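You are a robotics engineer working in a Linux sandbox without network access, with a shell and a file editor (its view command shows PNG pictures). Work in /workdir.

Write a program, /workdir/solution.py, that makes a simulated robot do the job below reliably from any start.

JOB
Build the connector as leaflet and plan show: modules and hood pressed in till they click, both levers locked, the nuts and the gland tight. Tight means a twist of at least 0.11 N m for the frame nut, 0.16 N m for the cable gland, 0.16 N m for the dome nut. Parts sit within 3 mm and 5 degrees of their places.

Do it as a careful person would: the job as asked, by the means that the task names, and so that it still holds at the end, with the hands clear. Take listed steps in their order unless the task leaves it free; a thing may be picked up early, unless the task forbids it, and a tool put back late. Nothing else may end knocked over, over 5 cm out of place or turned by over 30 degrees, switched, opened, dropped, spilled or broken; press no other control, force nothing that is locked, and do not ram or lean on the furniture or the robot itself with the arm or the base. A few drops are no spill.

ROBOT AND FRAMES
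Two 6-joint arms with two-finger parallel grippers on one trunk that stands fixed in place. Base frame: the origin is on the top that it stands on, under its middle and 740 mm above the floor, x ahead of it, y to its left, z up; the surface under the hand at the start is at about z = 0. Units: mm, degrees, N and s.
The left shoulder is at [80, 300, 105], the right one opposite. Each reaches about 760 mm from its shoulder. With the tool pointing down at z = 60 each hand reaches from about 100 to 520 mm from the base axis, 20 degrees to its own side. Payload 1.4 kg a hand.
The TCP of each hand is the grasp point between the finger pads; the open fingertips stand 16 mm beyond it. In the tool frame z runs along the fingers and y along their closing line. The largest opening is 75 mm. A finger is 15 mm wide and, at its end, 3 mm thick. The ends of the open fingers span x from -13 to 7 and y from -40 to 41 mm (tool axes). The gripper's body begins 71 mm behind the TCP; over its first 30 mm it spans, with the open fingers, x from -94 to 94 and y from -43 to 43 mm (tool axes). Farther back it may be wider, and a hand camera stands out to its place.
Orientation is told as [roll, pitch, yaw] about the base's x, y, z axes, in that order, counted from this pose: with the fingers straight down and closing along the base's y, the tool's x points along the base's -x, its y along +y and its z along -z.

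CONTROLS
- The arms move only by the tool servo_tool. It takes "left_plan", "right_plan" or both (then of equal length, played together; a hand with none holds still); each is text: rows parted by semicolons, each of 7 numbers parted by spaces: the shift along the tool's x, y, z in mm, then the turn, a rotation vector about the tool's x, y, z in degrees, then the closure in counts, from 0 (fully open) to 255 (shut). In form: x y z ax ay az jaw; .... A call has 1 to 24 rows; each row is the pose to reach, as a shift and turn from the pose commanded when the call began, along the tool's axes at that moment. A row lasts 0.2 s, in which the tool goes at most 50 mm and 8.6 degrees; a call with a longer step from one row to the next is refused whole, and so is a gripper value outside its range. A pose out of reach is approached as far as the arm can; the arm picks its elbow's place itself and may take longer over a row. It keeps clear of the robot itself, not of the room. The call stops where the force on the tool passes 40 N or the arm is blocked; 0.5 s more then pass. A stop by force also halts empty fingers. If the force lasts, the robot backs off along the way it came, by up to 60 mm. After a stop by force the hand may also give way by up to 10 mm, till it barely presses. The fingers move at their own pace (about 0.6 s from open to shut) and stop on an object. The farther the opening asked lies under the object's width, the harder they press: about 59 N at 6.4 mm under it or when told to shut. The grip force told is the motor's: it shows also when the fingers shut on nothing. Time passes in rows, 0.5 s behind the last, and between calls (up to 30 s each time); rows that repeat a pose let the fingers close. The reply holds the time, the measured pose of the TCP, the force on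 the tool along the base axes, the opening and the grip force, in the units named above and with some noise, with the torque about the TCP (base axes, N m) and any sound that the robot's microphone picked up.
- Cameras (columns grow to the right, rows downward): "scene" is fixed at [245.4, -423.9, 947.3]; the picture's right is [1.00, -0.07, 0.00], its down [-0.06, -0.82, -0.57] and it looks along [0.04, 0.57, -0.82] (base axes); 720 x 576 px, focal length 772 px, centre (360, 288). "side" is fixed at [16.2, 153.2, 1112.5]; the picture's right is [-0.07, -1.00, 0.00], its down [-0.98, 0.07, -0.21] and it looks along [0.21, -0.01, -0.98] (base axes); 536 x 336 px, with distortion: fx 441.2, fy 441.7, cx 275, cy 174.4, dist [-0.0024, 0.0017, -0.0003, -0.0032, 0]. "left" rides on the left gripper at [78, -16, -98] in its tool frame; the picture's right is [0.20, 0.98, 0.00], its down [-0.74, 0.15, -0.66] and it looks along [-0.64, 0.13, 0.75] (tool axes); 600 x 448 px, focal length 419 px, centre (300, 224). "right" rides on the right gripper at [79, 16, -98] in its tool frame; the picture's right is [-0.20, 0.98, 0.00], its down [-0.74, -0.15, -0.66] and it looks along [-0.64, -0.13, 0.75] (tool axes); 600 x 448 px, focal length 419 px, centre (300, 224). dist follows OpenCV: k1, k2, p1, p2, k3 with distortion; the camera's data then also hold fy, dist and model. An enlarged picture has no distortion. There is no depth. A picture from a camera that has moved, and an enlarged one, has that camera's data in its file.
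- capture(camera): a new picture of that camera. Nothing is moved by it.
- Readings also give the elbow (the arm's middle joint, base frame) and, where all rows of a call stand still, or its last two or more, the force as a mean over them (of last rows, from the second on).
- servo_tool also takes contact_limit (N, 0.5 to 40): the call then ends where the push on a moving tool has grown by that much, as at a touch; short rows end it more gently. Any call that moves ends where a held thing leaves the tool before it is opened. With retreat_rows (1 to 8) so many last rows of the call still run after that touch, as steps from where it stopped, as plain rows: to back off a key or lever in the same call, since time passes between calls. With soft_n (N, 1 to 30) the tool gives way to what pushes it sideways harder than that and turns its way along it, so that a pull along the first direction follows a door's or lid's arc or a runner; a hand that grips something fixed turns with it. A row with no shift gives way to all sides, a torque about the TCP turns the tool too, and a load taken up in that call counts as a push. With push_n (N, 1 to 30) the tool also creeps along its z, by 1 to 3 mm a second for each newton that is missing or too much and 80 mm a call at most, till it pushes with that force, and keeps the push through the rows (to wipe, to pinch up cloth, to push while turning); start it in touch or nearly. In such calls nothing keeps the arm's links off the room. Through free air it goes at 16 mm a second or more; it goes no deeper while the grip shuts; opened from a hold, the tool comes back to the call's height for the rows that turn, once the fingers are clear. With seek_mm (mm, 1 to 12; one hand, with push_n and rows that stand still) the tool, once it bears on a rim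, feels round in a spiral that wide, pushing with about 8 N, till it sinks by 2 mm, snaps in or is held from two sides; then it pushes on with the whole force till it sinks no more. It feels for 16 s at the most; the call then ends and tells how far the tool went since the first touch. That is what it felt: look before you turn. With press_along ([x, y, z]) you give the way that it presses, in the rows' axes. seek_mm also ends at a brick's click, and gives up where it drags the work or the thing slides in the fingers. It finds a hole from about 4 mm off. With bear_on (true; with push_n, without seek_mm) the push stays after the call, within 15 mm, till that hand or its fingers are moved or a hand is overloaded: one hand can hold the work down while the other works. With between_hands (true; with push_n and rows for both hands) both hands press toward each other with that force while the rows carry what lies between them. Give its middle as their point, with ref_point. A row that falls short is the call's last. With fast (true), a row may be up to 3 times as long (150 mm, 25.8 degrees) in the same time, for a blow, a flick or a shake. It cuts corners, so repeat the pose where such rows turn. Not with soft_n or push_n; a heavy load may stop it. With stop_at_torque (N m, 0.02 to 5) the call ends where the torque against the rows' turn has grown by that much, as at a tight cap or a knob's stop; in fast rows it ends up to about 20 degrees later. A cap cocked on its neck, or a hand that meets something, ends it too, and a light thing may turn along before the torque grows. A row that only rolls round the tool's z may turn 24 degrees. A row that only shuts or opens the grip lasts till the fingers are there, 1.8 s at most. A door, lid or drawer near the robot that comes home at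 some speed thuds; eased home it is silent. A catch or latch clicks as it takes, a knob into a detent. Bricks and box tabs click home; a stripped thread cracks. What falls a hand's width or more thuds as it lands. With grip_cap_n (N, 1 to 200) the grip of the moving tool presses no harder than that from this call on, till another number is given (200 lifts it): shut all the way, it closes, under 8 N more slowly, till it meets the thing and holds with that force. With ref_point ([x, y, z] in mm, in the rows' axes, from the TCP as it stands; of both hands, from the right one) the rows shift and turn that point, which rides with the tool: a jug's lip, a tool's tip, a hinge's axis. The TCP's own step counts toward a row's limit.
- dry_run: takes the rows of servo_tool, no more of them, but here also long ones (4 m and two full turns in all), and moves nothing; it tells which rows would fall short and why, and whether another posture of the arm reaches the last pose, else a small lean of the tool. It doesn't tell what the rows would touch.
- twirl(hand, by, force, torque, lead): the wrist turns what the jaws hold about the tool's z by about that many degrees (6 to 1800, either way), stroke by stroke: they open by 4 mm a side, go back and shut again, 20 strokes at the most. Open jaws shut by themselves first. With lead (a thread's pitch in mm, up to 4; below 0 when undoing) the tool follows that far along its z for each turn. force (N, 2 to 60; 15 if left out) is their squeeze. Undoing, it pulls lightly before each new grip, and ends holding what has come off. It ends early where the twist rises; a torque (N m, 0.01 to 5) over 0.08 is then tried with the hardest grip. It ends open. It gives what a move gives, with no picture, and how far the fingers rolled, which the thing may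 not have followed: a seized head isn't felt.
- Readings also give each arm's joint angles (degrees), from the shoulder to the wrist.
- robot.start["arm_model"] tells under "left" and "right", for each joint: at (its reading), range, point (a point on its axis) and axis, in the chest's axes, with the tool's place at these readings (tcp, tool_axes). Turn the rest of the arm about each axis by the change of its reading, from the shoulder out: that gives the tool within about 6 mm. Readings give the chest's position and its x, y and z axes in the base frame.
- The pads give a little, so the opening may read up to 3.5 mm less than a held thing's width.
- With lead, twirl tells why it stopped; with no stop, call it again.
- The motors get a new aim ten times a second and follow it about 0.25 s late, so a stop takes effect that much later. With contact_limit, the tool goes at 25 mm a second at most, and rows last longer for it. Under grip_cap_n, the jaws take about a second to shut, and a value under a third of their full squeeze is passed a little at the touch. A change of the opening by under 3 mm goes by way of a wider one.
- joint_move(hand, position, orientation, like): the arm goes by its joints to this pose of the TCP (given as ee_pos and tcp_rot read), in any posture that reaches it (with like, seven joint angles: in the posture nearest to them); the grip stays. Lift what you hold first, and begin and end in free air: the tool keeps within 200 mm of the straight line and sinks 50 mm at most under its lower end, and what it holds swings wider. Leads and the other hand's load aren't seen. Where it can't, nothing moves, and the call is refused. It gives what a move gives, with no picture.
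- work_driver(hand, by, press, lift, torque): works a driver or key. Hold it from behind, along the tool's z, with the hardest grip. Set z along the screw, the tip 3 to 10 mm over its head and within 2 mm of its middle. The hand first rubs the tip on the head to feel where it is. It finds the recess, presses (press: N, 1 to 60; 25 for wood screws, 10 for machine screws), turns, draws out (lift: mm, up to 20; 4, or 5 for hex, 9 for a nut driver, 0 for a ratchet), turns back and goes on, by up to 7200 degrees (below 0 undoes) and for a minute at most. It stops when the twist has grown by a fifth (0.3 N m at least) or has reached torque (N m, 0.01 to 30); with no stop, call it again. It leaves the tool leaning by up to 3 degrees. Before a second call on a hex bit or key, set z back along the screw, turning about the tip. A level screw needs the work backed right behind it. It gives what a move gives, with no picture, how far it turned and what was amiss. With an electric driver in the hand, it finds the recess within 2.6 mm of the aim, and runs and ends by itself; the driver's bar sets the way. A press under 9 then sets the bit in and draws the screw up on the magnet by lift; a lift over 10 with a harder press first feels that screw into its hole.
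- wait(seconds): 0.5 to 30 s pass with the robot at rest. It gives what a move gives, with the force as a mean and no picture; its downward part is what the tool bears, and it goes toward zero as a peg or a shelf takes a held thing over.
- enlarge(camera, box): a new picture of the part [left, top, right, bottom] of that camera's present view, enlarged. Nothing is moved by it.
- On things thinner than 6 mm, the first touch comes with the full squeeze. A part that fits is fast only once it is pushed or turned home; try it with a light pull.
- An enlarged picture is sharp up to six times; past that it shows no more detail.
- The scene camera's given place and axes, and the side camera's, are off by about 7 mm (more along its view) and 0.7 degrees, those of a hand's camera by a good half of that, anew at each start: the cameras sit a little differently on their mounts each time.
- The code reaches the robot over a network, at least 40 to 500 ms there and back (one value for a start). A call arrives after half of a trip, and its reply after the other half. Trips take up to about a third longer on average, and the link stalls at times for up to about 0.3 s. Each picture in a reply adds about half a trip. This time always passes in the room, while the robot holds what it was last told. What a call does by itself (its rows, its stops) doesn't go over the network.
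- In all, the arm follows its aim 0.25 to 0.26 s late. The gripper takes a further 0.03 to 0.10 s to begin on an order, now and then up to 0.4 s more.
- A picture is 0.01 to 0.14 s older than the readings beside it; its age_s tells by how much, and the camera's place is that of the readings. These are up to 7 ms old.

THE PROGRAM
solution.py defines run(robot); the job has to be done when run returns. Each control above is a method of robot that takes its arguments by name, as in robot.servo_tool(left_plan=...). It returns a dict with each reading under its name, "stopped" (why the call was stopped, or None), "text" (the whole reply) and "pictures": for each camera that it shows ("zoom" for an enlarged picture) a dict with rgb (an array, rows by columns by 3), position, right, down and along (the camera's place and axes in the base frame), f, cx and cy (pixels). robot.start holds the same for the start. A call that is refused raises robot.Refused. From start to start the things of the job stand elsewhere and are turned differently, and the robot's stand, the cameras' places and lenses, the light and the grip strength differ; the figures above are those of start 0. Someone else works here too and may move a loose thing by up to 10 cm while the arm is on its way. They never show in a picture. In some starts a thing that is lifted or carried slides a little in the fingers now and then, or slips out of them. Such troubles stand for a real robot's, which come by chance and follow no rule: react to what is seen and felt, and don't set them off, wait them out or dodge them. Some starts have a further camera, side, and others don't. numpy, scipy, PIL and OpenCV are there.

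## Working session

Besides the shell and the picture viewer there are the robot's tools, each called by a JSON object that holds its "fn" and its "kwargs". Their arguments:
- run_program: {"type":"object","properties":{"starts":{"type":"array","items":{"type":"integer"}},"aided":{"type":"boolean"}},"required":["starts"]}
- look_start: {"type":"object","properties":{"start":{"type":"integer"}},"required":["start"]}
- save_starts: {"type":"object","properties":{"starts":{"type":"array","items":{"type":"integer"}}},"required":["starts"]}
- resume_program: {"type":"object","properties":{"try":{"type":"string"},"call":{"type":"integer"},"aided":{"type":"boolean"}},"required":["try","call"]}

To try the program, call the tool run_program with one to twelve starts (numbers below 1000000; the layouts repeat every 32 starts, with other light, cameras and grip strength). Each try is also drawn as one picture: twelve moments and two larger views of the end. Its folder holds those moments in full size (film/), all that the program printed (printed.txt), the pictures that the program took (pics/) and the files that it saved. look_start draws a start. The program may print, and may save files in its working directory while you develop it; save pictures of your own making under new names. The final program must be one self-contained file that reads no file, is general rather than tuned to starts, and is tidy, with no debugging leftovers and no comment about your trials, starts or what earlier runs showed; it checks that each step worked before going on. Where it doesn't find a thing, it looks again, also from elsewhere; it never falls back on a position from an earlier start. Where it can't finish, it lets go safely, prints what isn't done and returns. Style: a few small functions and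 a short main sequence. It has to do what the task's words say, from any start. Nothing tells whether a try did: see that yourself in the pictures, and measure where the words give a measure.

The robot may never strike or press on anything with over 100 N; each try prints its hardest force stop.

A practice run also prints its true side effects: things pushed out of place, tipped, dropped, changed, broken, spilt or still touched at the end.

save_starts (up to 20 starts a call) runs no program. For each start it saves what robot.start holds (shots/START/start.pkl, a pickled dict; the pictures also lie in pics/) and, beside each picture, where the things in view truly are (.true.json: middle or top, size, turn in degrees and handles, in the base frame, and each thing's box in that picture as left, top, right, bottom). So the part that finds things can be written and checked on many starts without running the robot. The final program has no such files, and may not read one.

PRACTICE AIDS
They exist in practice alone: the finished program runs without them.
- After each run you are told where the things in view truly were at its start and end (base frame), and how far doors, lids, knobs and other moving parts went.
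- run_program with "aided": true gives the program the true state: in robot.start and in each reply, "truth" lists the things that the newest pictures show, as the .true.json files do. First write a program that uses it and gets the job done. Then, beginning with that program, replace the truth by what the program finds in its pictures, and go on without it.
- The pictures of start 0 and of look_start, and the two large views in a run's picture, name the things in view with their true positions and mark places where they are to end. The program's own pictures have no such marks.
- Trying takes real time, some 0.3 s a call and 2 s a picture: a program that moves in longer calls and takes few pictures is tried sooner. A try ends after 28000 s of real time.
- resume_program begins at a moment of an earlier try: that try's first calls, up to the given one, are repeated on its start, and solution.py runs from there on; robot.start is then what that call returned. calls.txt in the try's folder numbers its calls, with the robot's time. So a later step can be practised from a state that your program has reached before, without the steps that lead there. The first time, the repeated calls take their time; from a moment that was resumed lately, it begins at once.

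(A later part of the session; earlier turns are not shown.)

```bash
cd /workdir && wc -l src/* && cat src/a_geometry.py src/b_view.py src/c_shapes.py
```

```text
  167 src/a_geometry.py
  147 src/b_view.py
  137 src/c_shapes.py
  237 src/d_arm.py
  286 src/e_bench.py
  338 src/f_survey.py
  230 src/g_handle.py
  391 src/h_build.py
 1933 total
"""Build the modular connector with two arms and their hand cameras.

Every part is found by fitting its edges in the pictures. The same fits, on the fixed base, correct
the arms' readings. Poses are 4 x 4 matrices in the robot's frame; units are mm, degrees and N.
"""
import math
from collections import namedtuple
from functools import cached_property, lru_cache
from itertools import product

import cv2
import numpy as np
from numpy.linalg import inv, norm
from scipy.spatial import ConvexHull
from scipy.spatial.distance import cdist


class Trouble(Exception):
    """A step did not work."""


# ---------------------------------------------------------------- geometry

def pose(x=0, y=0, z=0, rx=0, ry=0, rz=0):
    """A shift and a rotation vector as a matrix."""
    angle = math.hypot(rx, ry, rz) or 1e-12
    a, b, c = float(rx) / angle, float(ry) / angle, float(rz) / angle
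    s, k = math.sin(math.radians(angle)), 1 - math.cos(math.radians(angle))
    return np.array([(1 - k * (b * b + c * c), k * a * b - s * c, k * a * c + s * b, x),
                     (k * a * b + s * c, 1 - k * (a * a + c * c), k * b * c - s * a, y),
                     (k * a * c - s * b, k * b * c + s * a, 1 - k * (a * a + b * b), z), (0, 0, 0, 1.0)])


def gap(A, B):
    """The shift and rotation vector that lead from A to B, in A's axes."""
    D = inv(A) @ B
    axis = np.array([D[2, 1] - D[1, 2], D[0, 2] - D[2, 0], D[1, 0] - D[0, 1]]) / 2
    sine = math.hypot(*axis) or 1e-12
    angle = math.atan2(sine, D.trace() / 2 - 1)
    turn = cv2.Rodrigues(D[:3, :3])[0].ravel() if angle > 3 else axis * angle / sine
    return np.concatenate([D[:3, 3], np.degrees(turn)])


def apply(T, points):
    return np.asarray(points, float) @ T[:3, :3].T + T[:3, 3]


def unit(v):
    return v / norm(v, axis=-1, keepdims=True)


def about(point, turn):
    """The motion that turns by a rotation vector about a point."""
    return pose(*point, *turn) @ pose(*-np.asarray(point, float))


def carry(T):
    """The matrix that takes a small shift and turn from T's axes to the outer ones."""
    A = np.zeros((6, 6))
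    A[:3, :3] = A[3:, 3:] = T[:3, :3]
    x, y, z = np.radians(T[:3, 3])
    A[:3, 3:] = np.array([(0, -z, y), (z, 0, -x), (-y, x, 0)]) @ T[:3, :3]
    return A


def heading(T):
    return np.degrees(np.arctan2(T[1, 0], T[0, 0]))


def upright(T, z=0):
    """The pose on a level surface that is nearest to T."""
    return pose(T[0, 3], T[1, 3], z, rz=heading(T))


def ranked(entries):
    """The entries by their first item, the highest first."""
    return sorted(entries, key=lambda entry: -entry[0])


def rect(x, y, z, at=(0, 0)):
    return np.array([[at[0] + i * x / 2, at[1] + j * y / 2, z] for i, j in ((1, 1), (-1, 1), (-1, -1), (1, -1))])


def ring(d, z, at=(0, 0), n=24):
    a = np.arange(n) * 2 * np.pi / n
    return np.c_[at[0] + d / 2 * np.cos(a), at[1] + d / 2 * np.sin(a), np.full(n, z)]


def box(x, y, z0, z1, at=(0, 0)):
    return np.r_[rect(x, y, z0, at), rect(x, y, z1, at)]


def rod(d, z0, z1, at=(0, 0), n=24):
    return np.r_[ring(d, z0, at, n), ring(d, z1, at, n)]


class Shape:
    """Convex solids and flat marks, with points along their edges; plain solids have no such points."""

    def __init__(self, solids=(), marks=(), plain=(), step=2.0):
        self.solids = [np.asarray(points, float) for points in (*solids, *plain)]
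        hulls = [ConvexHull(points) for points in self.solids]
        self.planes = [np.unique(hull.equations.round(5), axis=0) for hull in hulls]
        lines = []
        for hull in hulls[:len(solids)]:
            for i, neighbours in enumerate(hull.neighbors):
                for j in neighbours[neighbours > i]:
                    n1, n2 = hull.equations[[i, j], :3]
                    if n1 @ n2 < 0.9999:
                        ends = hull.points[np.intersect1d(hull.simplices[i], hull.simplices[j])]
                        lines.append((*ends, n1, n2, n1 @ n2 < 0.85))
        for points in marks:
            n = unit(np.cross(points[1] - points[0], points[2] - points[1]))
            lines += [(a, b, n, n, True) for a, b in zip(points, np.roll(points, -1, 0))]
        rows = [np.zeros((0, 13))]
        for a, b, n1, n2, sharp in lines:
            count = max(1, round(norm(b - a) / step))
            along = (np.arange(count)[:, None] + 0.5) / count
            rows.append(np.c_[a + (b - a) * along, np.tile(np.r_[unit(b - a), n1, n2, sharp], (count, 1))])
        self.edges = np.vstack(rows)  # point, direction, both faces' normals, sharp or not

    def plus(self, other, T):
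        """This shape with another one set at T."""
        both, edges = Shape(), other.edges.copy()
        edges[:, :12] = (edges[:, :12].reshape(-1, 3) @ T[:3, :3].T).reshape(-1, 12)
        edges[:, :3] += T[:3, 3]
        both.solids = self.solids + [apply(T, points) for points in other.solids]
        both.planes = self.planes + [planes @ inv(T) for planes in other.planes]
        both.edges = np.vstack([self.edges, edges])
        return both

    @cached_property
    def bounds(self):
        """A ball around each solid: middles and radii."""
        middles = np.reshape([points.mean(0) for points in self.solids], (-1, 3))
        return middles, np.array([cdist([m], points).max() for m, points in zip(middles, self.solids)])

    def distance(self, points, most=120):
        """How far the points lie outside the shape, at least; no more than most is told."""
        middles, radii = self.bounds
        near = [self.planes[k] for k in np.flatnonzero(cdist(middles, points).min(1) - radii < most)]
        planes = np.vstack([(0, 0, 0, most), *near])
        starts = np.cumsum([0, 1] + [len(faces) for faces in near])[:-1]
        return np.maximum.reduceat(planes[:, :3] @ points.T + planes[:, 3:], starts).min(0)

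    def hides(self, eye, points):
        hidden, (middles, radii) = np.zeros(len(points), bool), self.bounds
        ahead = (middles - eye) @ unit(points - eye).T
        passes = ((middles - eye) ** 2).sum(1)[:, None] - ahead ** 2 < radii[:, None] ** 2
        for k in np.flatnonzero(passes.any(1)):
            planes, rays = self.planes[k], np.flatnonzero(passes[k])
            a = planes[:, :3] @ points[rays].T + planes[:, 3:] + 0.05
            b = (planes[:, :3] @ eye + planes[:, 3] + 0.05)[:, None]
            t = a / (a - b + 1e-12)
            enter = np.where(a > 0, np.where(b > 0, 9, t), 0).max(0)
            hidden[rays] |= enter < np.where((b > 0) & (a <= 0), t, 1).min(0)
        return hidden

    def outline(self, eye):
        """The edge points that show from the eye."""
        edges = self.edges
        sight = unit(eye - edges[:, :3])
        f1, f2 = (sight * edges[:, 6:9]).sum(1), (sight * edges[:, 9:12]).sum(1)
        edges = edges[np.where(edges[:, 12] > 0, np.maximum(f1, f2) > 0.12, f1 * f2 < 0)]
        return edges[~self.hides(eye, edges[:, :3])]


# ---------------------------------------------------------------- pictures

class View:
    """A hand camera's picture, with the camera's pose and the shapes that hide parts of it."""

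    def __init__(self, picture, camera):
        self.rgb, self.f, self.camera = picture['rgb'], picture['f'], camera
        self.centre = np.array([picture['cx'], picture['cy']]) - 0.5
        self.size = np.array(self.rgb.shape[1::-1])
        self.tone = cv2.GaussianBlur(np.sqrt(self.rgb.astype(np.float32) * 255), (0, 0), 0.8)
        self.free = np.ones(self.rgb.shape[:2], bool)
        self.hiders = Shape()

    @property
    def eye(self):
        return self.camera[:3, 3]

    def shrunk(self, by):
        """The same view with fewer pixels."""
        cx, cy = (self.centre + 0.5) / by
        small = cv2.resize(self.rgb, None, fx=1 / by, fy=1 / by, interpolation=cv2.INTER_AREA)
        view = View({'rgb': small, 'f': self.f / by, 'cx': cx, 'cy': cy}, self.camera)
        view.free, view.hiders = cv2.resize(np.uint8(self.free), view.size) > 0, self.hiders
        return view

    def pixels(self, points):
        p = (points - self.eye) @ self.camera[:3, :3]
        return p[..., :2] / np.maximum(p[..., 2:], 1) * self.f + self.centre

    def ground(self, pixel, z=0):
        """Where a pixel's ray reaches the height z."""
        ray = self.camera[:3, :3] @ (*(pixel - self.centre), self.f)
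        return self.eye + ray * (z - self.eye[2]) / min(ray[2], -10)

    def cover(self, shape, T=np.eye(4), grow=0):
        """The pixels that a shape covers."""
        mask, seen = np.zeros(self.free.shape, np.uint8), inv(self.camera) @ T
        for solid in shape.solids:
            p = apply(seen, solid)
            ahead, behind = p[p[:, 2] > 30], p[p[:, 2] <= 30, None]
            if len(ahead):
                cuts = ahead + (behind - ahead) * (30 - ahead[:, 2:]) / (behind - ahead)[..., 2:]
                p = np.vstack([ahead, *cuts])
                corners = (p[:, :2] / p[:, 2:] * self.f + self.centre).clip(-9000, 9000)
                cv2.fillConvexPoly(mask, cv2.convexHull(corners.round().astype(np.int32)), 1)
        return cv2.dilate(mask, np.ones((2 * grow + 1,) * 2, np.uint8)) > 0

    def edges(self, shape, T):
        """The shape's edge points that no solid hides."""
        edges = shape.outline(apply(inv(T), self.eye))
        return edges[~self.hiders.hides(self.eye, apply(T, edges[:, :3]))]

    def samples(self, edges, T):
        """Those of the edge points that are in the picture: as they are, as pixels, and the normals there."""
        points = apply(T, edges[:, :3])
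        at = self.pixels(points)
        along = self.pixels(points + 0.1 * edges[:, 3:6] @ T[:3, :3].T) - at
        ok = (at > 3).all(1) & (at < self.size - 4).all(1)
        ok &= norm(along, axis=1) * norm(points - self.eye, axis=1) / self.f > 0.02
        ok[ok] = self.free[at[ok, 1].astype(int), at[ok, 0].astype(int)]
        return edges[ok, :3], at[ok], unit(along[ok])[:, ::-1] * [1, -1]

    def match(self, at, normals, reach):
        """How far along each normal the picture's nearest clear edge lies, and how sure that is."""
        steps = np.arange(-reach - 2, reach + 3)
        line = at[:, None] + steps[None, :, None] * normals[:, None]
        aside = (normals[:, ::-1] * [1, -1])[:, None]
        tones = sum(cv2.remap(self.tone, np.float32(line + side * aside), None, cv2.INTER_LINEAR,
                              borderMode=cv2.BORDER_REPLICATE) for side in (-1.2, 0, 1.2))
        slope = np.sqrt((tones[:, 2:] - tones[:, :-2]) ** 2 @ np.ones(3)) / 6
        a, b, c = slope[:, :-2], slope[:, 1:-1], slope[:, 2:]
        merit = ((b >= a) & (b > c)) * b / (b + 8) * np.exp(-0.7 * (steps[2:-2] / reach) ** 2)
        best = np.arange(len(at)), merit.argmax(1)
        a, b, c = a[best], b[best], c[best]
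        offset = best[1] - reach + np.clip(0.5 * (a - c) / np.minimum(a - 2 * b + c, -1e-6), -0.5, 0.5)
        return offset, np.where(merit[best] > 0, b * b / (b * b + 25), 0)

    @cached_property
    def slopes(self):
        """The products of the picture's slopes: xx, xy and yy."""
        gx, gy = (cv2.Sobel(self.tone, -1, i, 1 - i, scale=1 / 8) for i in (1, 0))
        return [square @ np.ones(3, np.float32) for square in (gx * gx, gx * gy, gy * gy)]

    @cached_property
    def edge_maps(self):
        """How strong an edge there is near each pixel, for twelve directions."""
        xx, xy, yy = self.slopes
        power, spread = (xx + yy) / (xx + yy + 30) * self.free, cv2.magnitude(xx - yy, 2 * xy) + 1e-6
        cosine, sine, maps = (xx - yy) / spread, 2 * xy / spread, []
        for k in range(12):
            facing = cv2.addWeighted(cosine, math.cos(k * math.pi / 6) / 2, sine, math.sin(k * math.pi / 6) / 2, 0.5)
            maps.append(cv2.GaussianBlur(cv2.dilate(power * cv2.pow(facing, 8), np.ones((3, 3))), (0, 0), 1.2))
        return np.array(maps)

    def slide(self, shape, T, reach, plane=np.eye(4)):
        """Shift the shape along the plane's x and y, by reach at most, till its edges fit best; give score and pose."""
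        points, _, normals = self.samples(self.edges(shape, T), T)
        if len(points) < 10:
            return 0, T
        keep = np.linspace(0, len(points) - 1, min(len(points), 100)).astype(int)
        bins = np.int32(np.round(np.arctan2(normals[keep, 1], normals[keep, 0]) * 12 / np.pi)) % 12
        steps = np.linspace(-reach, reach, int(0.7 * reach * self.f / norm(T[:3, 3] - self.eye)) | 3)
        shifts = np.stack(np.meshgrid(steps, steps), -1).reshape(-1, 2) @ plane[:3, :2].T
        x, y, z = np.float32(shifts @ self.camera[:3, :3]).T[..., None] + np.float32(
            apply(inv(self.camera) @ T, points[keep])).T[:, None]
        u, v = (np.int32(w / z * np.float32(self.f) + np.float32(c + 0.5)).clip(0, n - 1)
                for w, c, n in zip((x, y), self.centre, self.size.tolist()))
        scores = self.edge_maps.take((bins * self.size[1] + v) * self.size[0] + u).mean(1)
        return scores.max(), pose(*shifts[scores.argmax()]) @ T

    def fit(self, shape, T, prior, reaches=(8, 6, 4, 3, 2, 2), home=None):
        """Fit the shape's edges, held to home (else T) by the information matrix prior.

        Gives the pose, the share of the edges that were found and the picture's information on the pose.
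        """
        home = T if home is None else home
        for turn, reach in enumerate(reaches):
            if turn % 3 == 0:
                edges = self.edges(shape, T)
            points, at, normals = self.samples(edges, T)
            if len(points) < 10:
                return T, 0, np.zeros((6, 6))
            offset, sure = self.match(at, normals, reach)
            seen = inv(self.camera) @ T
            p = apply(seen, points)
            shift = np.column_stack([normals, -(normals * p[:, :2]).sum(1) / p[:, 2]]) * self.f / p[:, 2:] @ seen[:3, :3]
            J, x, pull = np.hstack([shift, np.radians(np.cross(points, shift))]), np.zeros(6), prior @ gap(home, T)
            for _ in range(4):
                weight = sure / (1 + ((offset - J @ x) / (0.3 * reach)) ** 2) ** 2 / (0.7 * reach) ** 2
                info = J.T * weight @ J
                x = np.linalg.solve(info + prior, J.T * weight @ offset - pull)
            T = T @ pose(*x)
        return T, (sure * np.exp(-((offset - J @ x) / 1.2) ** 2)).sum() / (len(offset) + 5), info


def detail(image):
    """An image without its grain and its slow shading."""
    return cv2.GaussianBlur(np.float32(image), (0, 0), 0.8) - cv2.GaussianBlur(np.float32(image), (0, 0), 2.5)


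def leeway(sigmas, T=np.eye(4)):
    """The information matrix for a pose T whose shifts and turns, in the outer axes, have these spreads."""
    turn = np.zeros((6, 6))
    turn[:3, :3] = turn[3:, 3:] = T[:3, :3]
    return turn.T / np.square(sigmas) @ turn


# ---------------------------------------------------------------- the things, each in its own frame

def lever_shape():
    """The open lever at the base's left end, in the base's frame: two cheeks with hooks, and the bar."""
    plate = ((39.3, 42), (46, 35.5), (97.7, 32), (101, 42), (84.5, 62.5), (70, 65.7), (43.5, 48))
    hook = ((70, 65.7), (59.7, 74.3), (63.5, 77), (84.5, 62.5))
    bar = ((103.5, 27.5), (110, 36.5), (96, 46.5), (89.5, 37.5))
    cheeks = [[(i * x, y, z) for x in (28, 30) for y, z in outline] for i in SIDES for outline in (plate, hook)]
    return Shape([*cheeks, [(29 * i, y, z) for i in SIDES for y, z in bar]])


def lever_pose(side, raised):
    return pose(rz=90 - 90 * side) @ about((0, 45, 42), (raised, 0, 0))


def base_shape(left=0, right=0):
    """The base with its levers raised by so much."""
    return BASE.plus(LEVER, lever_pose(1, left)).plus(LEVER, lever_pose(-1, right))


def board_shape(width, run, height, depth):
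    """A leaning board, from the middle of its front foot."""
    face = np.array([(0, width / 2, 0), (0, -width / 2, 0), (run, -width / 2, height), (run, width / 2, height)])
    return Shape(marks=[face], plain=[np.r_[face, rect(1, width, 0, (depth, 0))]], step=6)


SIDES = (1, -1)
SLOTS = 17 * (np.arange(6) - 2.5)
STUD = 63.6
PLATE, HOLDER_SIZE = (108.7, 239.3, 8), (200, 60, 17.5)
BASE = Shape([box(108.7, 239.3, 0, 8), box(41.7, 147.9, 58, 65.5),
              *[rod(9.8, 8, 8.8, (i * 44, j * 108.9), 16) for i, j in product(SIDES, SIDES)],
              *[rod(4, 65.5, 81.5, (0, j * STUD), 12) for j in SIDES]],
             [rect(13.7, 59.7, 8, (-43, 0)), rect(38, 107, 65.5), rect(48.5, 154.2, 58)],
             [box(48.5, 154.2, 8, 58)], step=3)
LEVER = lever_shape()
HOUSING = Shape(plain=[box(61, 170, 8, 78), box(61, 220, 27, 62), box(15, 62, 7, 8, (-43, 0))])  # the base but its plate
FEET = Shape(plain=[box(76, 205, 0, 3, (60, 300 * side)) for side in SIDES])
HOLDER = Shape([box(200, 60, 0, 17.5)], [rect(16.9, 33, 17.5, (32 * k, 0)) for k in np.arange(6) - 2.5], step=3)
LEAFLET, PLAN = board_shape(420, 135, 265, 193), board_shape(270, 90, 179, 143)
FRAME = Shape([box(36.7, 102.2, 0, 22), *[box(19.6, 21.1, 11, 13.5, (0, j * 61.65)) for j in SIDES]],
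              [*[rect(32.4, 16, 22, (0, y)) for y in SLOTS], *[ring(7, 13.5, (0, j * STUD), 12) for j in SIDES]])
NUT = Shape([rod(14, 0.4, 12.1), rod(16.4, 12.1, 25.1)],
            [ring(7.85, 26.1, n=16), ring(14.3, 26.1), ring(7.85, 0, n=16)[::-1]], step=1.5)
HOOD = Shape([box(50.2, 154, 0, 59.5), rod(39.2, 59.5, 64.5),
              *[apply(pose(0, j * 45, 13.4, ry=90 * i), rod(5.3, 25.1, 30.5, n=12)) for i, j in product(SIDES, SIDES)]],
             [ring(24.7, 64.5)], step=3)
GLAND = Shape([rod(23, 0, 7.4), apply(pose(rz=30), rod(36.5, 7.4, 18.7, n=6)), rod(27.05, 18.7, 30)],
              [ring(25.2, 31.1), ring(21.1, 31.1), ring(19.15, 30), ring(19.15, 0)[::-1]])
BUNG = Shape([rod(17.9, 0.6, 20.4), rod(13.05, 20.4, 39)], step=1.5)
DOME = Shape([rod(35.9, 0.6, 15), np.r_[ring(33.3, 19), ring(24.2, 22.1)]],
             [ring(15.2, 22.1), ring(27, 0)[::-1]], [rod(33.1, 15, 19)])
TABLE = Shape(plain=[box(3000, 3000, -200, 0)])
MAST = Shape(plain=[rod(108, 0, 68, n=12), rod(80, 68, 120, n=12), np.r_[ring(60, 120, n=8), ring(60, 650, (-150, 0), 8)]])
WALLS = Shape(plain=[box(100, 3000, 0, 1200, (500, 0)), box(3000, 100, 0, 1200, (0, -720))])  # in the base's frame


class Kind:
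    """A sort of part. It looks the same after a turn by period about its axis.

    Each grip is a width and a pose, along whose y the pads close; the first is the best. At the height clear
    above its seat the part touches nothing yet, and at the height release the fingers let it go.
    """

    def __init__(self, name, shape, colour, period, grips, clear, release):
        self.name, self.shape, self.colour, self.period, self.grips = name, shape, colour, period, grips
        self.clear, self.release = clear, release
        self.spins = np.array([pose(rz=a) for a in range(0, 360, 180 if period == 180 else 30)])
        self.corners = np.vstack(shape.solids)
        self.middle = np.array([0, 0, self.corners[:, 2].max() / 2])
        self.radius = norm(self.corners - self.middle, axis=1).max()
        self.rests = [self.laid(turn) for turn in (pose(), pose(ry=90), pose(rx=180), pose(rz=90) @ pose(rx=90))]
        self.rests = self.rests[:4 if period == 180 else 3]
        self.twins = np.array([about(self.middle, (180, 0, 0))])  # poses that are easily mistaken for the true one
        if name == 'frame':
            self.twins = np.array([pose(y=y) for y in (-34, -17, 17, 34)])
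        self.patterns = []  # how the contacts on its top look, if it has any
        self.slants = [self.laid(turn) for turn in (pose(ry=20), pose(rx=20), pose(ry=45), pose(ry=68))]

    def laid(self, turn):
        """The part turned so, on the level z = 0, with its middle over the origin."""
        x, y, _ = apply(turn, self.middle)
        return pose(-x, -y, -apply(turn, self.corners)[:, 2].min()) @ turn


def module_kind(name, colour, diameters, contacts):
    """A sort of module, whose contacts are rings with these inner and outer diameters."""
    rings = [ring(d, 35.8, at, 8 if d < 5 else 14) for d in diameters for at in contacts]
    grips = [(30.6, pose(z=26)), (14, pose(z=26, rz=90)), (30.6, pose(z=14)),
             *[(35.8, pose(3, 0, 18, rx=90 * side)) for side in SIDES]]
    kind = Kind(name, Shape([box(14.1, 30.6, 0, 35.8)], rings, step=1.5), colour, 180, grips, 39, 11)
    zones = np.digitize(2 * norm(MODULE_TOP[..., None, :2] - contacts, axis=-1).min(-1), diameters)
    kind.patterns = [detail(zones == k)[4:-4, 4:-4] for k in (0, 1)]
    return kind


MODULE_TOP = np.dstack(np.meshgrid(np.linspace(-7, 7, 29), np.linspace(-15, 15, 61), 35.8))
KINDS = {kind.name: kind for kind in (
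    Kind('hood', HOOD, 'grey', 180, [(50.2, pose(0, y, 36, rz=90)) for y in (0, 20, -20)], 41, 1),
    Kind('frame', FRAME, 'grey', 180, [(36.7, pose(0, y, 16, rz=90)) for y in (0, 25, -25)], 19, 3.5),
    Kind('bung', BUNG, 'red', 1, [(12.8, pose(z=33)), (17.9, pose(z=12))], 25, 3),
    Kind('frame nut', NUT, 'brass', 1, [(16, pose(z=17))], 16, 5),
    module_kind('air module', 'blue', (7.6, 9.3), [(0, 6.54 * j) for j in SIDES]),
    module_kind('signal module', 'beige', (2.3, 4.1), [(3.62 * i, 4.36 * (j - 2.5)) for i in SIDES for j in range(6)]),
    module_kind('power module', 'black', (6, 7.85), [(0, 8.7 * j) for j in (-1, 0, 1)]),
    Kind('dome nut', DOME, 'black', 1, [(36, pose(z=13))], 33, 4),
    Kind('gland', GLAND, 'silver', 60, [(27, pose(z=29)), (34, pose(z=13))], 12, 3.8))}

# A finger's sections, from the tip back: z, least x, inner y and outer y (from the pad's face).
FINGER = np.array([(14.5, -5.9, 0, 2.8), (-12.4, -29.2, 0.8, 7.6), (-45, -58.9, 3, 21.2), (-66, -94, 3, 37)])


def finger_section(z, side, opening, count=2):
    back, inner, outer = (np.interp(-z, -FINGER[:, 0], FINGER[:, k]) for k in (1, 2, 3))
    return [(x, side * (opening / 2 + y), z) for x in np.linspace(back, 6.3, count) for y in (inner, outer)]


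@lru_cache(64)
def finger_shape(opening):
    """Both fingers and the body behind them, in the tool's frame; only the outline of their front parts is used for fits."""
    pieces = [finger_section(a, side, opening) + finger_section(b, side, opening)
              for a, b in zip(FINGER[:, 0], FINGER[1:, 0]) for side in SIDES]
    shape = Shape(pieces[:4], plain=[*pieces[4:], box(106, 100, -95, -66, (-41, 0))], step=1.5)
    shape.edges = shape.edges[(np.abs(shape.edges[:, 5]) > 0.1) | (shape.edges[:, 2] > 10)] * np.r_[np.ones(12), 0]
    return shape


@lru_cache(64)
def hand_balls(opening, side):
    """Balls (x, y, z, radius) that fill the fingers, the gripper's body and the camera, in the tool's frame."""
    fingers = [(*p, 0) for z in (16, 10, 3, -4, -12, -21, -32, -45, -55, -66) for i in SIDES
               for p in finger_section(z, i, opening, 3 + int((16 - z) / 10))]
    body = [(x, y, -84, 14) for x in range(-82, 9, 18) for y in (-31, -10, 10, 31)]
    camera = [(x, -16 * side, -104, 25 if x > 70 else 14) for x in (5, 30, 55, 80)]
    return np.array(fingers + body + camera + [(-44, 0, z, 38) for z in (-115, -145)], float)
```

```bash
cd /workdir && cat src/d_arm.py src/e_bench.py
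```

```text
# ---------------------------------------------------------------- the arms

DOWN = np.diag([-1.0, 1, -1, 1])  # the tool with its fingers straight down
LIMITS = np.array([(-148, 173), (-88, 118), (20, 175), (-88, 88), (25, 155), (-118, 118)], float)
FOREARM = np.hypot(245, 60)
ERRORS = np.array([5, 5, 5, 1, 1, 1] + [2.5] * 6)  # spreads of the errors in an arm's foot and joints
STIFFNESS = np.array([80, 80, 80, 10, 10, 10]) * 1000  # of the joints, in N mm for a radian
HOVER = 45  # how far the tool stays behind a pose while it looks
SAG = np.array([0.8, 1.8, 1.8, 1.2, 1.2, 1.2])  # the most by which free joints lag behind their command


def link_frames(side, q):
    """Each joint's frame and the tool's, as the motors tell them."""
    frames = [pose(60, 300 * side, 64.1, rz=-side * q[0])]
    for step in (pose(20, 0, 40.9, ry=q[1]), pose(z=264, ry=q[2] - 90), pose(245, 0, 60, ry=q[3] - 90),
                 pose(z=-74, rx=side * (q[4] - 90)), pose(z=-35.3, rz=side * q[5]), pose(-44, 0, -131) @ DOWN):
        frames.append(frames[-1] @ step)
    return frames


def joint_angles(side, T):
    """The joint angles at which the motors tell the pose T; not a number where it is out of reach."""
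    wrist = apply(T, (-44, 0, -166.3)) - (60, 300 * side, 105)
    azimuth = np.degrees(np.arctan2(wrist[1], wrist[0]))
    M = pose(rz=-azimuth) @ T @ DOWN
    pitch, lean, roll = np.arctan2(M[0, 2], M[2, 2]), -np.arcsin(M[1, 2].clip(-1, 1)), np.arctan2(M[1, 0], M[1, 1])
    r, z = np.hypot(*wrist[:2]) - 20 + 74 * np.sin(pitch), wrist[2] + 74 * np.cos(pitch)
    d = np.hypot(r, z)
    if not 20 < d < 264 + FOREARM:
        return np.full(6, np.nan)
    shoulder = np.arctan2(r, z) - np.arccos((264 ** 2 + d * d - FOREARM ** 2) / (528 * d))
    elbow = np.pi - np.arccos((264 ** 2 + FOREARM ** 2 - d * d) / (528 * FOREARM)) + np.arctan2(60, 245)
    return np.r_[-side * azimuth, np.degrees(
        [shoulder, elbow, pitch + np.pi - shoulder - elbow, np.pi / 2 + side * lean, side * roll])]


def spare(q):
    """How far the joints stay from their limits, and the wrist from the first axis; below zero where that fails."""
    if np.isnan(q[0]):
        return -99
    outward = 20 + np.sin(np.radians(np.cumsum(q[1:4]) - (0, 13.76, 0))) @ (264, FOREARM, 74)
    return min((q - LIMITS[:, 0]).min(), (LIMITS[:, 1] - q).min(), outward / 4 - 15)


def camera_pose(picture):
    T = np.eye(4)
    u, _, v = np.linalg.svd(np.array([picture[key] for key in ('right', 'down', 'along')]).T)
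    T[:3] = np.c_[u @ v, picture['position']]
    return T


class Arm:
    """One arm, driven in true poses: its readings are corrected by the errors that calibration finds."""

    def __init__(self, robot, name):
        self.robot, self.name, self.side = robot, name, 1 if name == 'left' else -1
        self.errors = 0 * ERRORS
        self.jaw = 0
        self.load = None  # the part in the fingers
        self.table = None  # the table's colour in this arm's camera, once the arm is calibrated
        self.sounds, self.stopped = '', None
        self.read(robot.start)
        self.aim = self.q  # the joint positions last commanded
        self.lens = robot.start['pictures'][name]
        self.mount = inv(self.told) @ camera_pose(self.lens)  # the camera in the tool's frame

    def read(self, reply):
        self.reply, self.sounds = reply, self.sounds + (reply.get('heard') or '')
        roll, pitch, yaw = self.reading('tcp_rot')
        self.told = pose(*self.reading('ee_pos'), rz=yaw) @ pose(ry=pitch) @ pose(rx=roll) @ DOWN
        fine, coarse = joint_angles(self.side, self.told), np.delete(self.reading('joint angles'), 2)
        self.q = fine if np.abs(fine - coarse).max() < 5 else coarse
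        self.opening, self.force = self.reading('grip_width'), np.array(self.reading('contact_force'))
        return reply

    def reading(self, name):
        return self.reply[f'{self.name}_{name}']

    def foot(self):
        place = pose(60, 300 * self.side)
        return place @ pose(*self.errors[:6]) @ inv(place)

    def frames(self, q):
        return self.foot() @ link_frames(self.side, q + self.errors[6:])

    def tool(self, q=None):
        return self.frames(self.q if q is None else q)[-1]

    def effects(self, q):
        """How each of the errors shifts and turns the camera, in its own axes."""
        frames = self.frames(q)
        back = inv(frames[-1] @ self.mount)
        axes = ((5, -self.side), (4, 1), (4, 1), (4, 1), (3, self.side), (5, self.side))
        joints = [sign * carry(back @ frame)[:, k] for frame, (k, sign) in zip(frames, axes)]
        return np.column_stack([carry(back @ self.foot() @ pose(60, 300 * self.side)), *joints])

    def joints(self, T, give=10):
        """The joint positions for a pose; where the wrist cannot bend so far, the tool leans outward by up to give."""
        q = joint_angles(self.side, inv(self.foot()) @ T) - self.errors[6:]
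        if give and q[3] > LIMITS[3, 1] - 2:
            return self.joints(about(T[:3, 3], -pose(rz=-self.side * q[0])[:3, 1]) @ T, give - 1)
        return q

    def balls(self, q, opening=None):
        """Balls that fill the hand, and others that fill the arm's links."""
        frames = self.frames(q)
        hand = hand_balls(round(self.opening if opening is None else opening), self.side)
        corners = frames[[0, 1, 2, 3, 4], :3, 3]
        links = np.vstack([np.linspace(a, b, n) for a, b, n in zip(corners, corners[1:], (2, 8, 8, 3))])
        return np.c_[apply(frames[-1], hand[:, :3]), hand[:, 3]], np.c_[links, np.full(len(links), 45)]

    def anchor(self):
        """Command the pose that the tool is at, which ends any push."""
        self.aim, now = self.q, self.reading
        self.read(self.robot.joint_move(hand=self.name, position=now('ee_pos'), orientation=now('tcp_rot'),
                                        like=now('joint angles')))

    def plan(self, path):
        """The rows for a path of joint positions, as the robot's controls take them."""
        origin = link_frames(self.side, self.aim)[-1]
        steps = [gap(origin, link_frames(self.side, q)[-1]) for q in path]
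        return {self.name + '_plan': ';'.join(' '.join(f'{v:.3f}' for v in step) + f' {self.jaw}' for step in steps)}

    def drive(self, path, **options):
        """Command the joint positions, one a row; tell whether the last was reached without a stop."""
        for first in range(0, len(path), 24):
            reply = self.read(self.robot.servo_tool(**self.plan(path[first:][:24]), **options))
            self.aim, self.stopped = path[first:][:24][-1], reply['stopped']
            note('drive', len(path[first:][:24]), options, self.told[:3, 3], self.force, self.opening, extras(reply))
            short = self.stopped or 'out of reach' in reply['text']
            if short or 'push_n' in options:
                self.anchor()
            if short:
                return False
        return True

    def follow(self, corners, speed=220, **options):
        """Move through the joint positions, starting and ending gently."""
        if np.isnan(corners).any():
            raise Trouble(f'the {self.name} arm cannot reach a pose')
        corners = np.clip(corners, *LIMITS.T)
        fine = np.vstack([np.linspace(a, b, 1 + 40 // len(corners) + 1) for a, b in zip([self.aim, *corners], corners)])
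        poses = [link_frames(self.side, q)[-1] for q in fine]
        steps = [gap(a, b) for a, b in zip(poses, poses[1:])]
        rows = np.cumsum([0] + [max(norm(step[:3]) / speed * 5, norm(step[3:]) / 8, 1e-6) for step in steps])
        paces = np.ones(int(rows[-1]) + 1)
        if len(paces) > 3:
            paces = np.r_[0.3, 0.7, paces[2:], 0.7, 0.3]
        done = np.cumsum(paces) / paces.sum() * rows[-1]
        return self.drive(np.array([np.interp(done, rows, joint) for joint in fine.T]).T, **options)

    def lag(self):
        return np.clip(self.aim - self.q, -SAG, SAG)

    def trace(self, poses, speed=100, **options):
        """Move the tool through the poses, making up for what it now lags behind its command."""
        path = np.array([self.joints(T) for T in poses])
        if min(map(spare, path)) < min(0, spare(self.q)) - 4:
            raise Trouble(f'the {self.name} arm cannot reach a pose')
        return self.follow(path + self.lag(), speed, **options)

    def press(self, T, force):
        """Go to T and back, commanding as much beyond it as makes the fingertips push straight down."""
        before, q = self.aim, self.joints(T)
        heights = np.array([apply(self.tool(q + step), (0, 0, 14))[2] for step in np.eye(7, 6)])
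        beyond = force * np.degrees(np.degrees(heights[6] - heights[:6]) / STIFFNESS)
        self.follow([q + before - self.q + beyond], 40)
        note('pressed', gap(T, self.tool()), self.force, self.sounds)
        self.follow([before], 80)

    def line(self, T, speed=100, **options):
        start = self.tool()
        step = gap(start, T)
        return self.trace([start @ pose(*step * k / 6) for k in range(1, 7)], speed, **options)

    def back_off(self):
        """Draw the tool back along its fingers, as far as the arm has room for that."""
        poses = [self.tool() @ pose(z=-HOVER * k / 6) for k in range(7)]
        self.trace([T for T in poses if spare(self.joints(T)) > min(0, spare(self.q)) - 4])

    def settle(self, T, within=0.5, tries=5):
        """Move to T and take up what the joints' friction leaves."""
        for _ in range(tries):
            miss = gap(self.tool(), T)
            if norm(miss[:3]) < within and norm(miss[3:]) < 2 * within:
                break
            self.line(T)

    def set_jaws(self, opening, **options):
        self.jaw = int(np.clip(round(255 * (1 - opening / 75)), 0, 255))
        self.drive([self.aim], **options)

    def look(self, at=None, radius=0):
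        """A picture from the hand's camera; with a point, enlarged to show so much around it."""
        zoom, f, centre = 1, self.lens['f'], np.array([self.lens['cx'], self.lens['cy']])
        if at is not None:
            point = apply(inv(self.tool() @ self.mount), at)
            zoom = np.clip(centre[1] * point[2] / (f * radius), 1, 4)
        if zoom > 1.2:
            half = centre / zoom
            middle = np.clip(point[:2] / point[2] * f + centre, half, 2 * centre - half)
            frame = np.r_[middle - half, middle + half].round().astype(int).tolist()
            picture = self.robot.enlarge(camera=self.name, box=frame)['pictures']['zoom']
        else:
            picture = self.robot.capture(camera=self.name)['pictures'][self.name]
        view = View(picture, self.tool() @ self.mount)
        view.arm, view.q, view.tool = self, self.q, self.tool()
        view.free = ~view.cover(finger_shape(round(self.opening)), view.tool, 3)
        return view

    def fit_mount(self):
        """Find where the camera truly sits, from the fingers' outline at several openings; tell whether it worked."""
        home, views = inv(self.mount), []
        for opening in (75, 40, 14):
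            self.set_jaws(opening)
            picture = self.robot.capture(camera=self.name)['pictures'][self.name]
            views.append((View(picture, np.eye(4)), finger_shape(self.opening)))
        T, shares = fit_fingers(views, home)
        note('mount', self.name, np.array(shares), gap(home, T))
        if min(shares) > 0.55:
            self.mount = inv(T)
        return min(shares) > 0.55


def fit_fingers(views, home):
    """The tool's pose before the camera, near home, and the share of the fingers' edges that fit in each view."""
    prior, shares = leeway([4, 4, 4, 0.3, 0.3, 0.3]), []
    small, fingers = views[0][0].shrunk(2), views[0][1]
    T = max((small.fit(fingers, pose(*shift) @ home, prior, (12, 8, 5, 3, 2), home)
             for shift in product((0, -5, 5), (0, -5, 5), (0, -6, 6))), key=lambda fit: fit[1])[0]
    for view, fingers in views:
        T, share, info = view.fit(fingers, T, prior)
        prior = prior + 0.05 * info
        shares.append(share)
    return T, shares


# ---------------------------------------------------------------- the bench: what stands where, and free ways

RAISED = np.array([0, 5, 75, 87, 90, 0.0])
PARKED = np.array([0, -12, 62, 45, 90, 0.0])
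UNSURVEYED = Shape(plain=[box(2000, 2000, 0, 80), np.r_[rect(400, 1400, 0, (340, 0)), rect(300, 1400, 285, (390, 0))]])


class Thing:
    def __init__(self, name, shape, place):
        self.name, self.shape, self.pose = name, shape, place


class Part(Thing):
    """A part of the job; its pose is None while it is not known where it lies."""

    def __init__(self, kind, place=None):
        super().__init__(kind.name, kind.shape, place)
        self.kind = kind
        self.last = None  # where it was before it got lost
        self.in_hand = None  # its pose in the tool's frame while it is held
        self.taken = None  # the tool's pose at which it was picked up
        self.seat = None  # its pose in the base's frame once it is built in


class Bench:
    def __init__(self, robot):
        self.robot = robot
        self.arms = [Arm(robot, 'left'), Arm(robot, 'right')]
        self.busy = None  # the arm that is at work
        self.table, self.base, self.holder, self.unsurveyed = Thing('table', TABLE, pose()), None, None, None
        self.fixtures = [self.table]  # the things that are not to be moved
        self.parts = []  # the parts of the job, wherever they are
        self.raised = {1: 0, -1: 0}  # how far the left lever and the right one are raised
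        self.shunned = []  # the arms and their postures at which the present step has failed
        self.barred = []  # those that the robot does not permit
        self.random = np.random.default_rng(0)

    def other(self, arm):
        return self.arms[arm is self.arms[0]]

    def able(self):
        """The arms that could be calibrated."""
        return [arm for arm in self.arms if arm.table is not None]

    def nearest(self):
        """The arm that stands nearest to the base."""
        return max(self.able(), key=lambda arm: arm.side * self.base.pose[1, 3])

    def heard(self, sound):
        return any(sound in arm.sounds for arm in self.arms)

    def listen(self):
        """Forget the sounds that were heard so far."""
        for arm in self.arms:
            arm.sounds = ''

    def obstacles(self, *but):
        shape = MAST
        for thing in self.fixtures + self.parts:
            if thing not in but and thing.pose is not None and all(arm.load is not thing for arm in self.arms):
                shape = shape.plus(thing.shape, thing.pose)
        return shape

    def clearance(self, arm, q, obstacles, opening=None, other_q=None):
        """How far the arm stays from the obstacles, the other arm and its own upper arm."""
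        hand, links = arm.balls(q, opening)
        balls = np.vstack([hand, links[6:] - (0, 0, 0, 8)])
        others = np.vstack(self.other(arm).balls(self.other(arm).q if other_q is None else other_q))[-51:]
        return min((obstacles.distance(balls[:, :3]) - balls[:, 3]).min(), ball_gap(balls, others) - 10,
                   ball_gap(hand, links[:9]) + 10)

    def way(self, arm, goal, margin=24):
        """Corners of a way by the joints to the goal that keeps the margin, but near its ends; or None."""
        obstacles = self.obstacles()

        def room(q):
            free = self.clearance(arm, q, obstacles)
            if arm.load:
                corners = apply(arm.tool(q) @ arm.load.in_hand, np.vstack(arm.load.shape.solids))
                free = min(free, obstacles.distance(corners).min())
            return free

        def passable(a, b):
            count = int(np.abs((b - a) / [1.5, 2, 2, 3, 4, 5]).max()) + 2
            for q in self.random.permutation(np.linspace(a, b, count)):
                need = min(margin, *(free - 1 + 0.3 * norm(q - end) for end, free in ends))
                if spare(q) < min(0, spare(arm.q)) or room(q) < need:
                    return False
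            return True

        def exits(q):
            """Ways out of a place: straight up where that is free, and on by raising the arm or else anyhow."""
            high = arm.joints(pose(z=50) @ arm.tool(q))
            stem = [q, high] if spare(high) > 0 and passable(q, high) else [q]
            ups = stem[-1] + np.outer((0, 6, 12, 20, 30, 45), (0, -1, -0.3, 0, 0, 0))
            ways = [[*stem, up] for up in ups if passable(stem[-1], up)]
            if len(ways) < 4:
                ways += [[q, on] for on in self.random.normal(q, 20, (40, 6)) if room(on) > room(q) and passable(q, on)]
            return [[q]] + ways

        if spare(goal) < min(0, spare(arm.q)):
            return None
        ends = [(q, room(q)) for q in (arm.q, goal)]
        if passable(arm.q, goal):
            return [goal]
        outs, ins = exits(arm.q), exits(goal)
        for k in range(120):
            out, back = (ways[min(k, len(ways) - 1) if k < 8 else self.random.integers(len(ways))] for ways in (outs, ins))
            via = [(out[-1] + back[-1] + 2 * RAISED) / 4 + self.random.normal(0, 20, 6)] if k >= 8 else []
            stops = [out[-1], *via, back[-1]]
            if all(passable(a, b) for a, b in zip(stops, stops[1:])):
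                return [*out[1:], *via, *back[::-1]]

    def go(self, arm, goal):
        for _ in range(3):
            margin, corners = 24, self.way(arm, goal)
            while corners is None and margin > 4:
                margin /= 1.9
                corners = self.way(arm, goal, margin)
            if corners is None:
                break
            sag = arm.lag() * (0, 1, 1, 1, 0, 0) * bool(arm.load)
            if arm.follow(corners + sag, 60 + 7 * margin) and norm(gap(arm.tool(), arm.tool(goal))) < 20:
                return
            if arm.stopped:
                raise Trouble(f'the {arm.name} arm was stopped on its way')
            arm.anchor()
        raise Trouble(f'no free way for the {arm.name} arm')

    def permits(self, arm, T):
        """Ask whether the robot, which guards against hitting itself, lets the tool come to T and a little farther in."""
        inward = unit(arm.foot()[:3, 3] + (60, 300 * arm.side, 0) - T[:3, 3])
        corners = [arm.aim, *(self.way(arm, arm.joints(T @ pose(z=-HOVER)), 3) or []), arm.joints(pose(*6 * inward) @ T)]
        path = np.vstack([np.linspace(a, b, 24 // len(corners) + 1)[1:] for a, b in zip(corners, corners[1:])])
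        text = self.robot.dry_run(**arm.plan(path))['text']
        note('permits', len(corners), text[:150])
        if f' {len(path)} (' in text:
            self.barred.append((arm, arm.joints(T)))
        return f' {len(path)} (' not in text

    def call_up(self, arm):
        """Get the other arm out of this one's way."""
        self.busy = arm
        if np.abs(self.other(arm).q - PARKED).max() > 5:
            self.go(self.other(arm), PARKED)

    def viewpoints(self, arm, target, distances, slants=(0, 20, 40)):
        """Joint positions, free of obstacles, from which the camera sees the target past the fingers."""
        obstacles, aim = self.obstacles(), pose(rx=-12) @ inv(arm.mount)
        for distance, slant in product(distances, slants):
            for azimuth, roll in product(range(0, 360, 45 if slant else 360), range(0, 360, 30)):
                eye = pose(*target, rz=azimuth) @ pose(ry=slant) @ pose(z=distance, rz=roll) @ DOWN
                q = arm.joints(eye @ aim, 0)
                if spare(q) > 3 and self.clearance(arm, q, obstacles, other_q=PARKED) > 25:
                    yield q


def ball_gap(a, b):
    return (cdist(a[:, :3], b[:, :3]) - a[:, 3:] - b[:, 3]).min()


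# ---------------------------------------------------------------- finding the base and calibrating on it

def blobs(mask, least):
    """The middles of a mask's patches, the largest first."""
    _, _, stats, middles = cv2.connectedComponentsWithStats(mask.astype(np.uint8))
    return [middles[k] for k in 1 + np.argsort(-stats[1:, 4]) if stats[k, 4] >= least]


def best_fit(view, shape, guesses, reach, sigmas, keep=3):
    """Slide each guess, fit the most likely ones and give the best as (pose, share, information)."""
    slid = sorted((view.slide(shape, T, reach) for T in guesses), key=lambda found: -found[0])
    fits = [view.fit(shape, T, leeway(sigmas, T), (8, 6, 4, 3, 3, 2, 2)) for _, T in slid[:keep]]
    return max(fits, key=lambda fit: fit[1], default=(None, 0, None))


def spot_base(view):
    """The base's pose, if its yellow strip leads to a good fit."""
    r, g, b = np.moveaxis(view.rgb.astype(float), 2, 0)
    for middle in blobs((g > 1.7 * b + 15) & (g > 0.7 * r) & (r > g) & view.free, 80)[:4]:
        guesses = [pose(*view.ground(middle, 8)[:2], rz=yaw) @ pose(43) for yaw in range(-90, 91, 5)]
        T, share, _ = best_fit(view, BASE, guesses, 24, (20, 20, 20, 4, 4, 4), keep=5)
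        note('base?', share, T[:3, 3], heading(T))
        if share > 0.5 and abs(T[2, 3]) < 45 and T[2, 2] > 0.97:
            return T


def find_base(bench):
    """Sweep both cameras over the middle of the table; the arms turn inward only, as a wall may be near."""
    for reach, turn, arm in product((5, 18, -8), (0, 25, 50), bench.arms):
        bench.call_up(arm)
        bench.go(arm, np.array([turn, reach, 83 - 0.7 * reach, 87, 58, 90]))
        T = spot_base(arm.look())
        if T is not None:
            return arm, T
    raise Trouble('the base was not found')


def varied(positions, count):
    """So many of the joint positions, as unlike each other as can be."""
    scaled = np.array(positions) / [25, 15, 15, 25, 20, 60]
    chosen = [0]
    while len(chosen) < min(count, len(positions)):
        chosen.append(cdist(scaled, scaled[chosen]).min(1).argmax())
    return [positions[k] for k in chosen]


def adjust(arms, marks, sightings):
    """Find the arms' errors and the marks' places that agree best with all sightings of the marks."""
    count = len(ERRORS)
    for _ in range(6):
        A = np.diag(1 / np.r_[ERRORS, ERRORS, [30] * 3 * len(marks)] ** 2)
        b = -A @ np.r_[arms[0].errors, arms[1].errors, np.zeros(3 * len(marks))]
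        for arm, q, mark, seen, info in sightings:
            camera = arm.tool(q) @ arm.mount
            miss, J = gap(camera, mark.pose @ inv(seen)), np.zeros((6, len(b)))
            J[:, count * arms.index(arm):][:, :count] = arm.effects(q)
            J[:, 2 * count + 3 * marks.index(mark):][:, :3] = -carry(inv(camera) @ mark.pose)[:, [0, 1, 5]]
            weighted = J.T @ info / np.sqrt(1 + miss @ info @ miss / 9)
            A, b = A + weighted @ J, b + weighted @ miss
        step = np.linalg.solve(A, b)
        for arm, change in zip(arms, step[:2 * count].reshape(2, -1)):
            arm.errors = arm.errors + change
        for mark, (x, y, yaw) in zip(marks, step[2 * count:].reshape(-1, 3)):
            mark.pose = mark.pose @ pose(x, y, rz=yaw)


def sighting(view, mark, guess, reach):
    """Measure a mark from a view: where it lies before the camera, and how that is to be weighed."""
    guesses = [guess @ pose(rz=yaw) for yaw in (-6, -3, 0, 3, 6)]
    T, share, info = best_fit(view, mark.shape, guesses, reach, (reach, reach, reach, 4, 4, 4))
    note('sighting', view.arm.name, mark.name, view.q, share, T is not None and gap(guess, T))
    if share < 0.45:
        return []
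    seen = inv(view.camera) @ T
    spread = carry(seen) @ inv(0.05 * info + leeway([30] * 6)) @ carry(seen).T + np.diag([0.5] * 3 + [0.15] * 3) ** 2
    return [(view.arm, view.q, mark, seen, inv(spread))]


def tour(bench, arm, marks):
    """Pictures of the marks from postures of the arm that are as unlike each other as can be."""
    bench.call_up(arm)
    for distances, slants in (((260, 350, 440), (0, 25, 45)), ((400, 500, 600), (45, 55, 65))):
        stands = [q for mark in marks for q in bench.viewpoints(arm, mark.pose[:3, 3], distances, slants)]
        if len(stands) > 30:
            break
    stands = varied([arm.q] + stands, 10)[1:]
    while stands:
        stands.sort(key=lambda q: np.abs(q - arm.q).max())
        corners = bench.way(arm, stands.pop(0))
        if corners and arm.follow(corners):
            yield arm.look()


def calibrate(bench):
    """Find the base, then look at it and at the holder beside it with each arm; give the pictures taken."""
    for arm in bench.arms:
        for turn in (0, 25, 50):
            bench.go(arm, RAISED + (turn, 0, 0, 0, 0, turn))
            if arm.fit_mount():
                break
        arm.set_jaws(0)
    first, seen = find_base(bench)
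    bench.base = Thing('base', base_shape(), upright(seen))
    bench.holder = Thing('holder', HOLDER, bench.base.pose @ pose(-20, -255, rz=90))
    bench.unsurveyed = Thing('unsurveyed', UNSURVEYED, bench.base.pose)
    marks, around = [bench.base, bench.holder], [Thing('walls', WALLS, bench.base.pose), bench.unsurveyed]
    bench.fixtures += marks + around
    views, sightings = [], sighting(first.look(), bench.base, seen, 10)
    for arm in (first, bench.other(first)):
        for view in tour(bench, arm, marks):
            show('cal', view)
            views.append(view)
            reach = 20 if sum(s[0] is arm for s in sightings) > 3 else 55
            for mark in marks:
                if len(view.samples(view.edges(mark.shape, mark.pose), mark.pose)[0]) > 130:
                    sightings += sighting(view, mark, mark.pose, reach)
            adjust(bench.arms, marks, sightings)
            for thing in around:
                thing.pose = bench.base.pose
        if sum(s[0] is arm for s in sightings) > 4:
            arm.table = table_shade([view for view in views if view.arm is arm])
        note('calibrated', arm.name, sum(s[0] is arm for s in sightings), arm.errors, bench.base.pose[:3, 3])
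    for view in views:
        view.camera = view.arm.tool(view.q) @ view.arm.mount
    return [view for view in views if view.arm in bench.able()]
```

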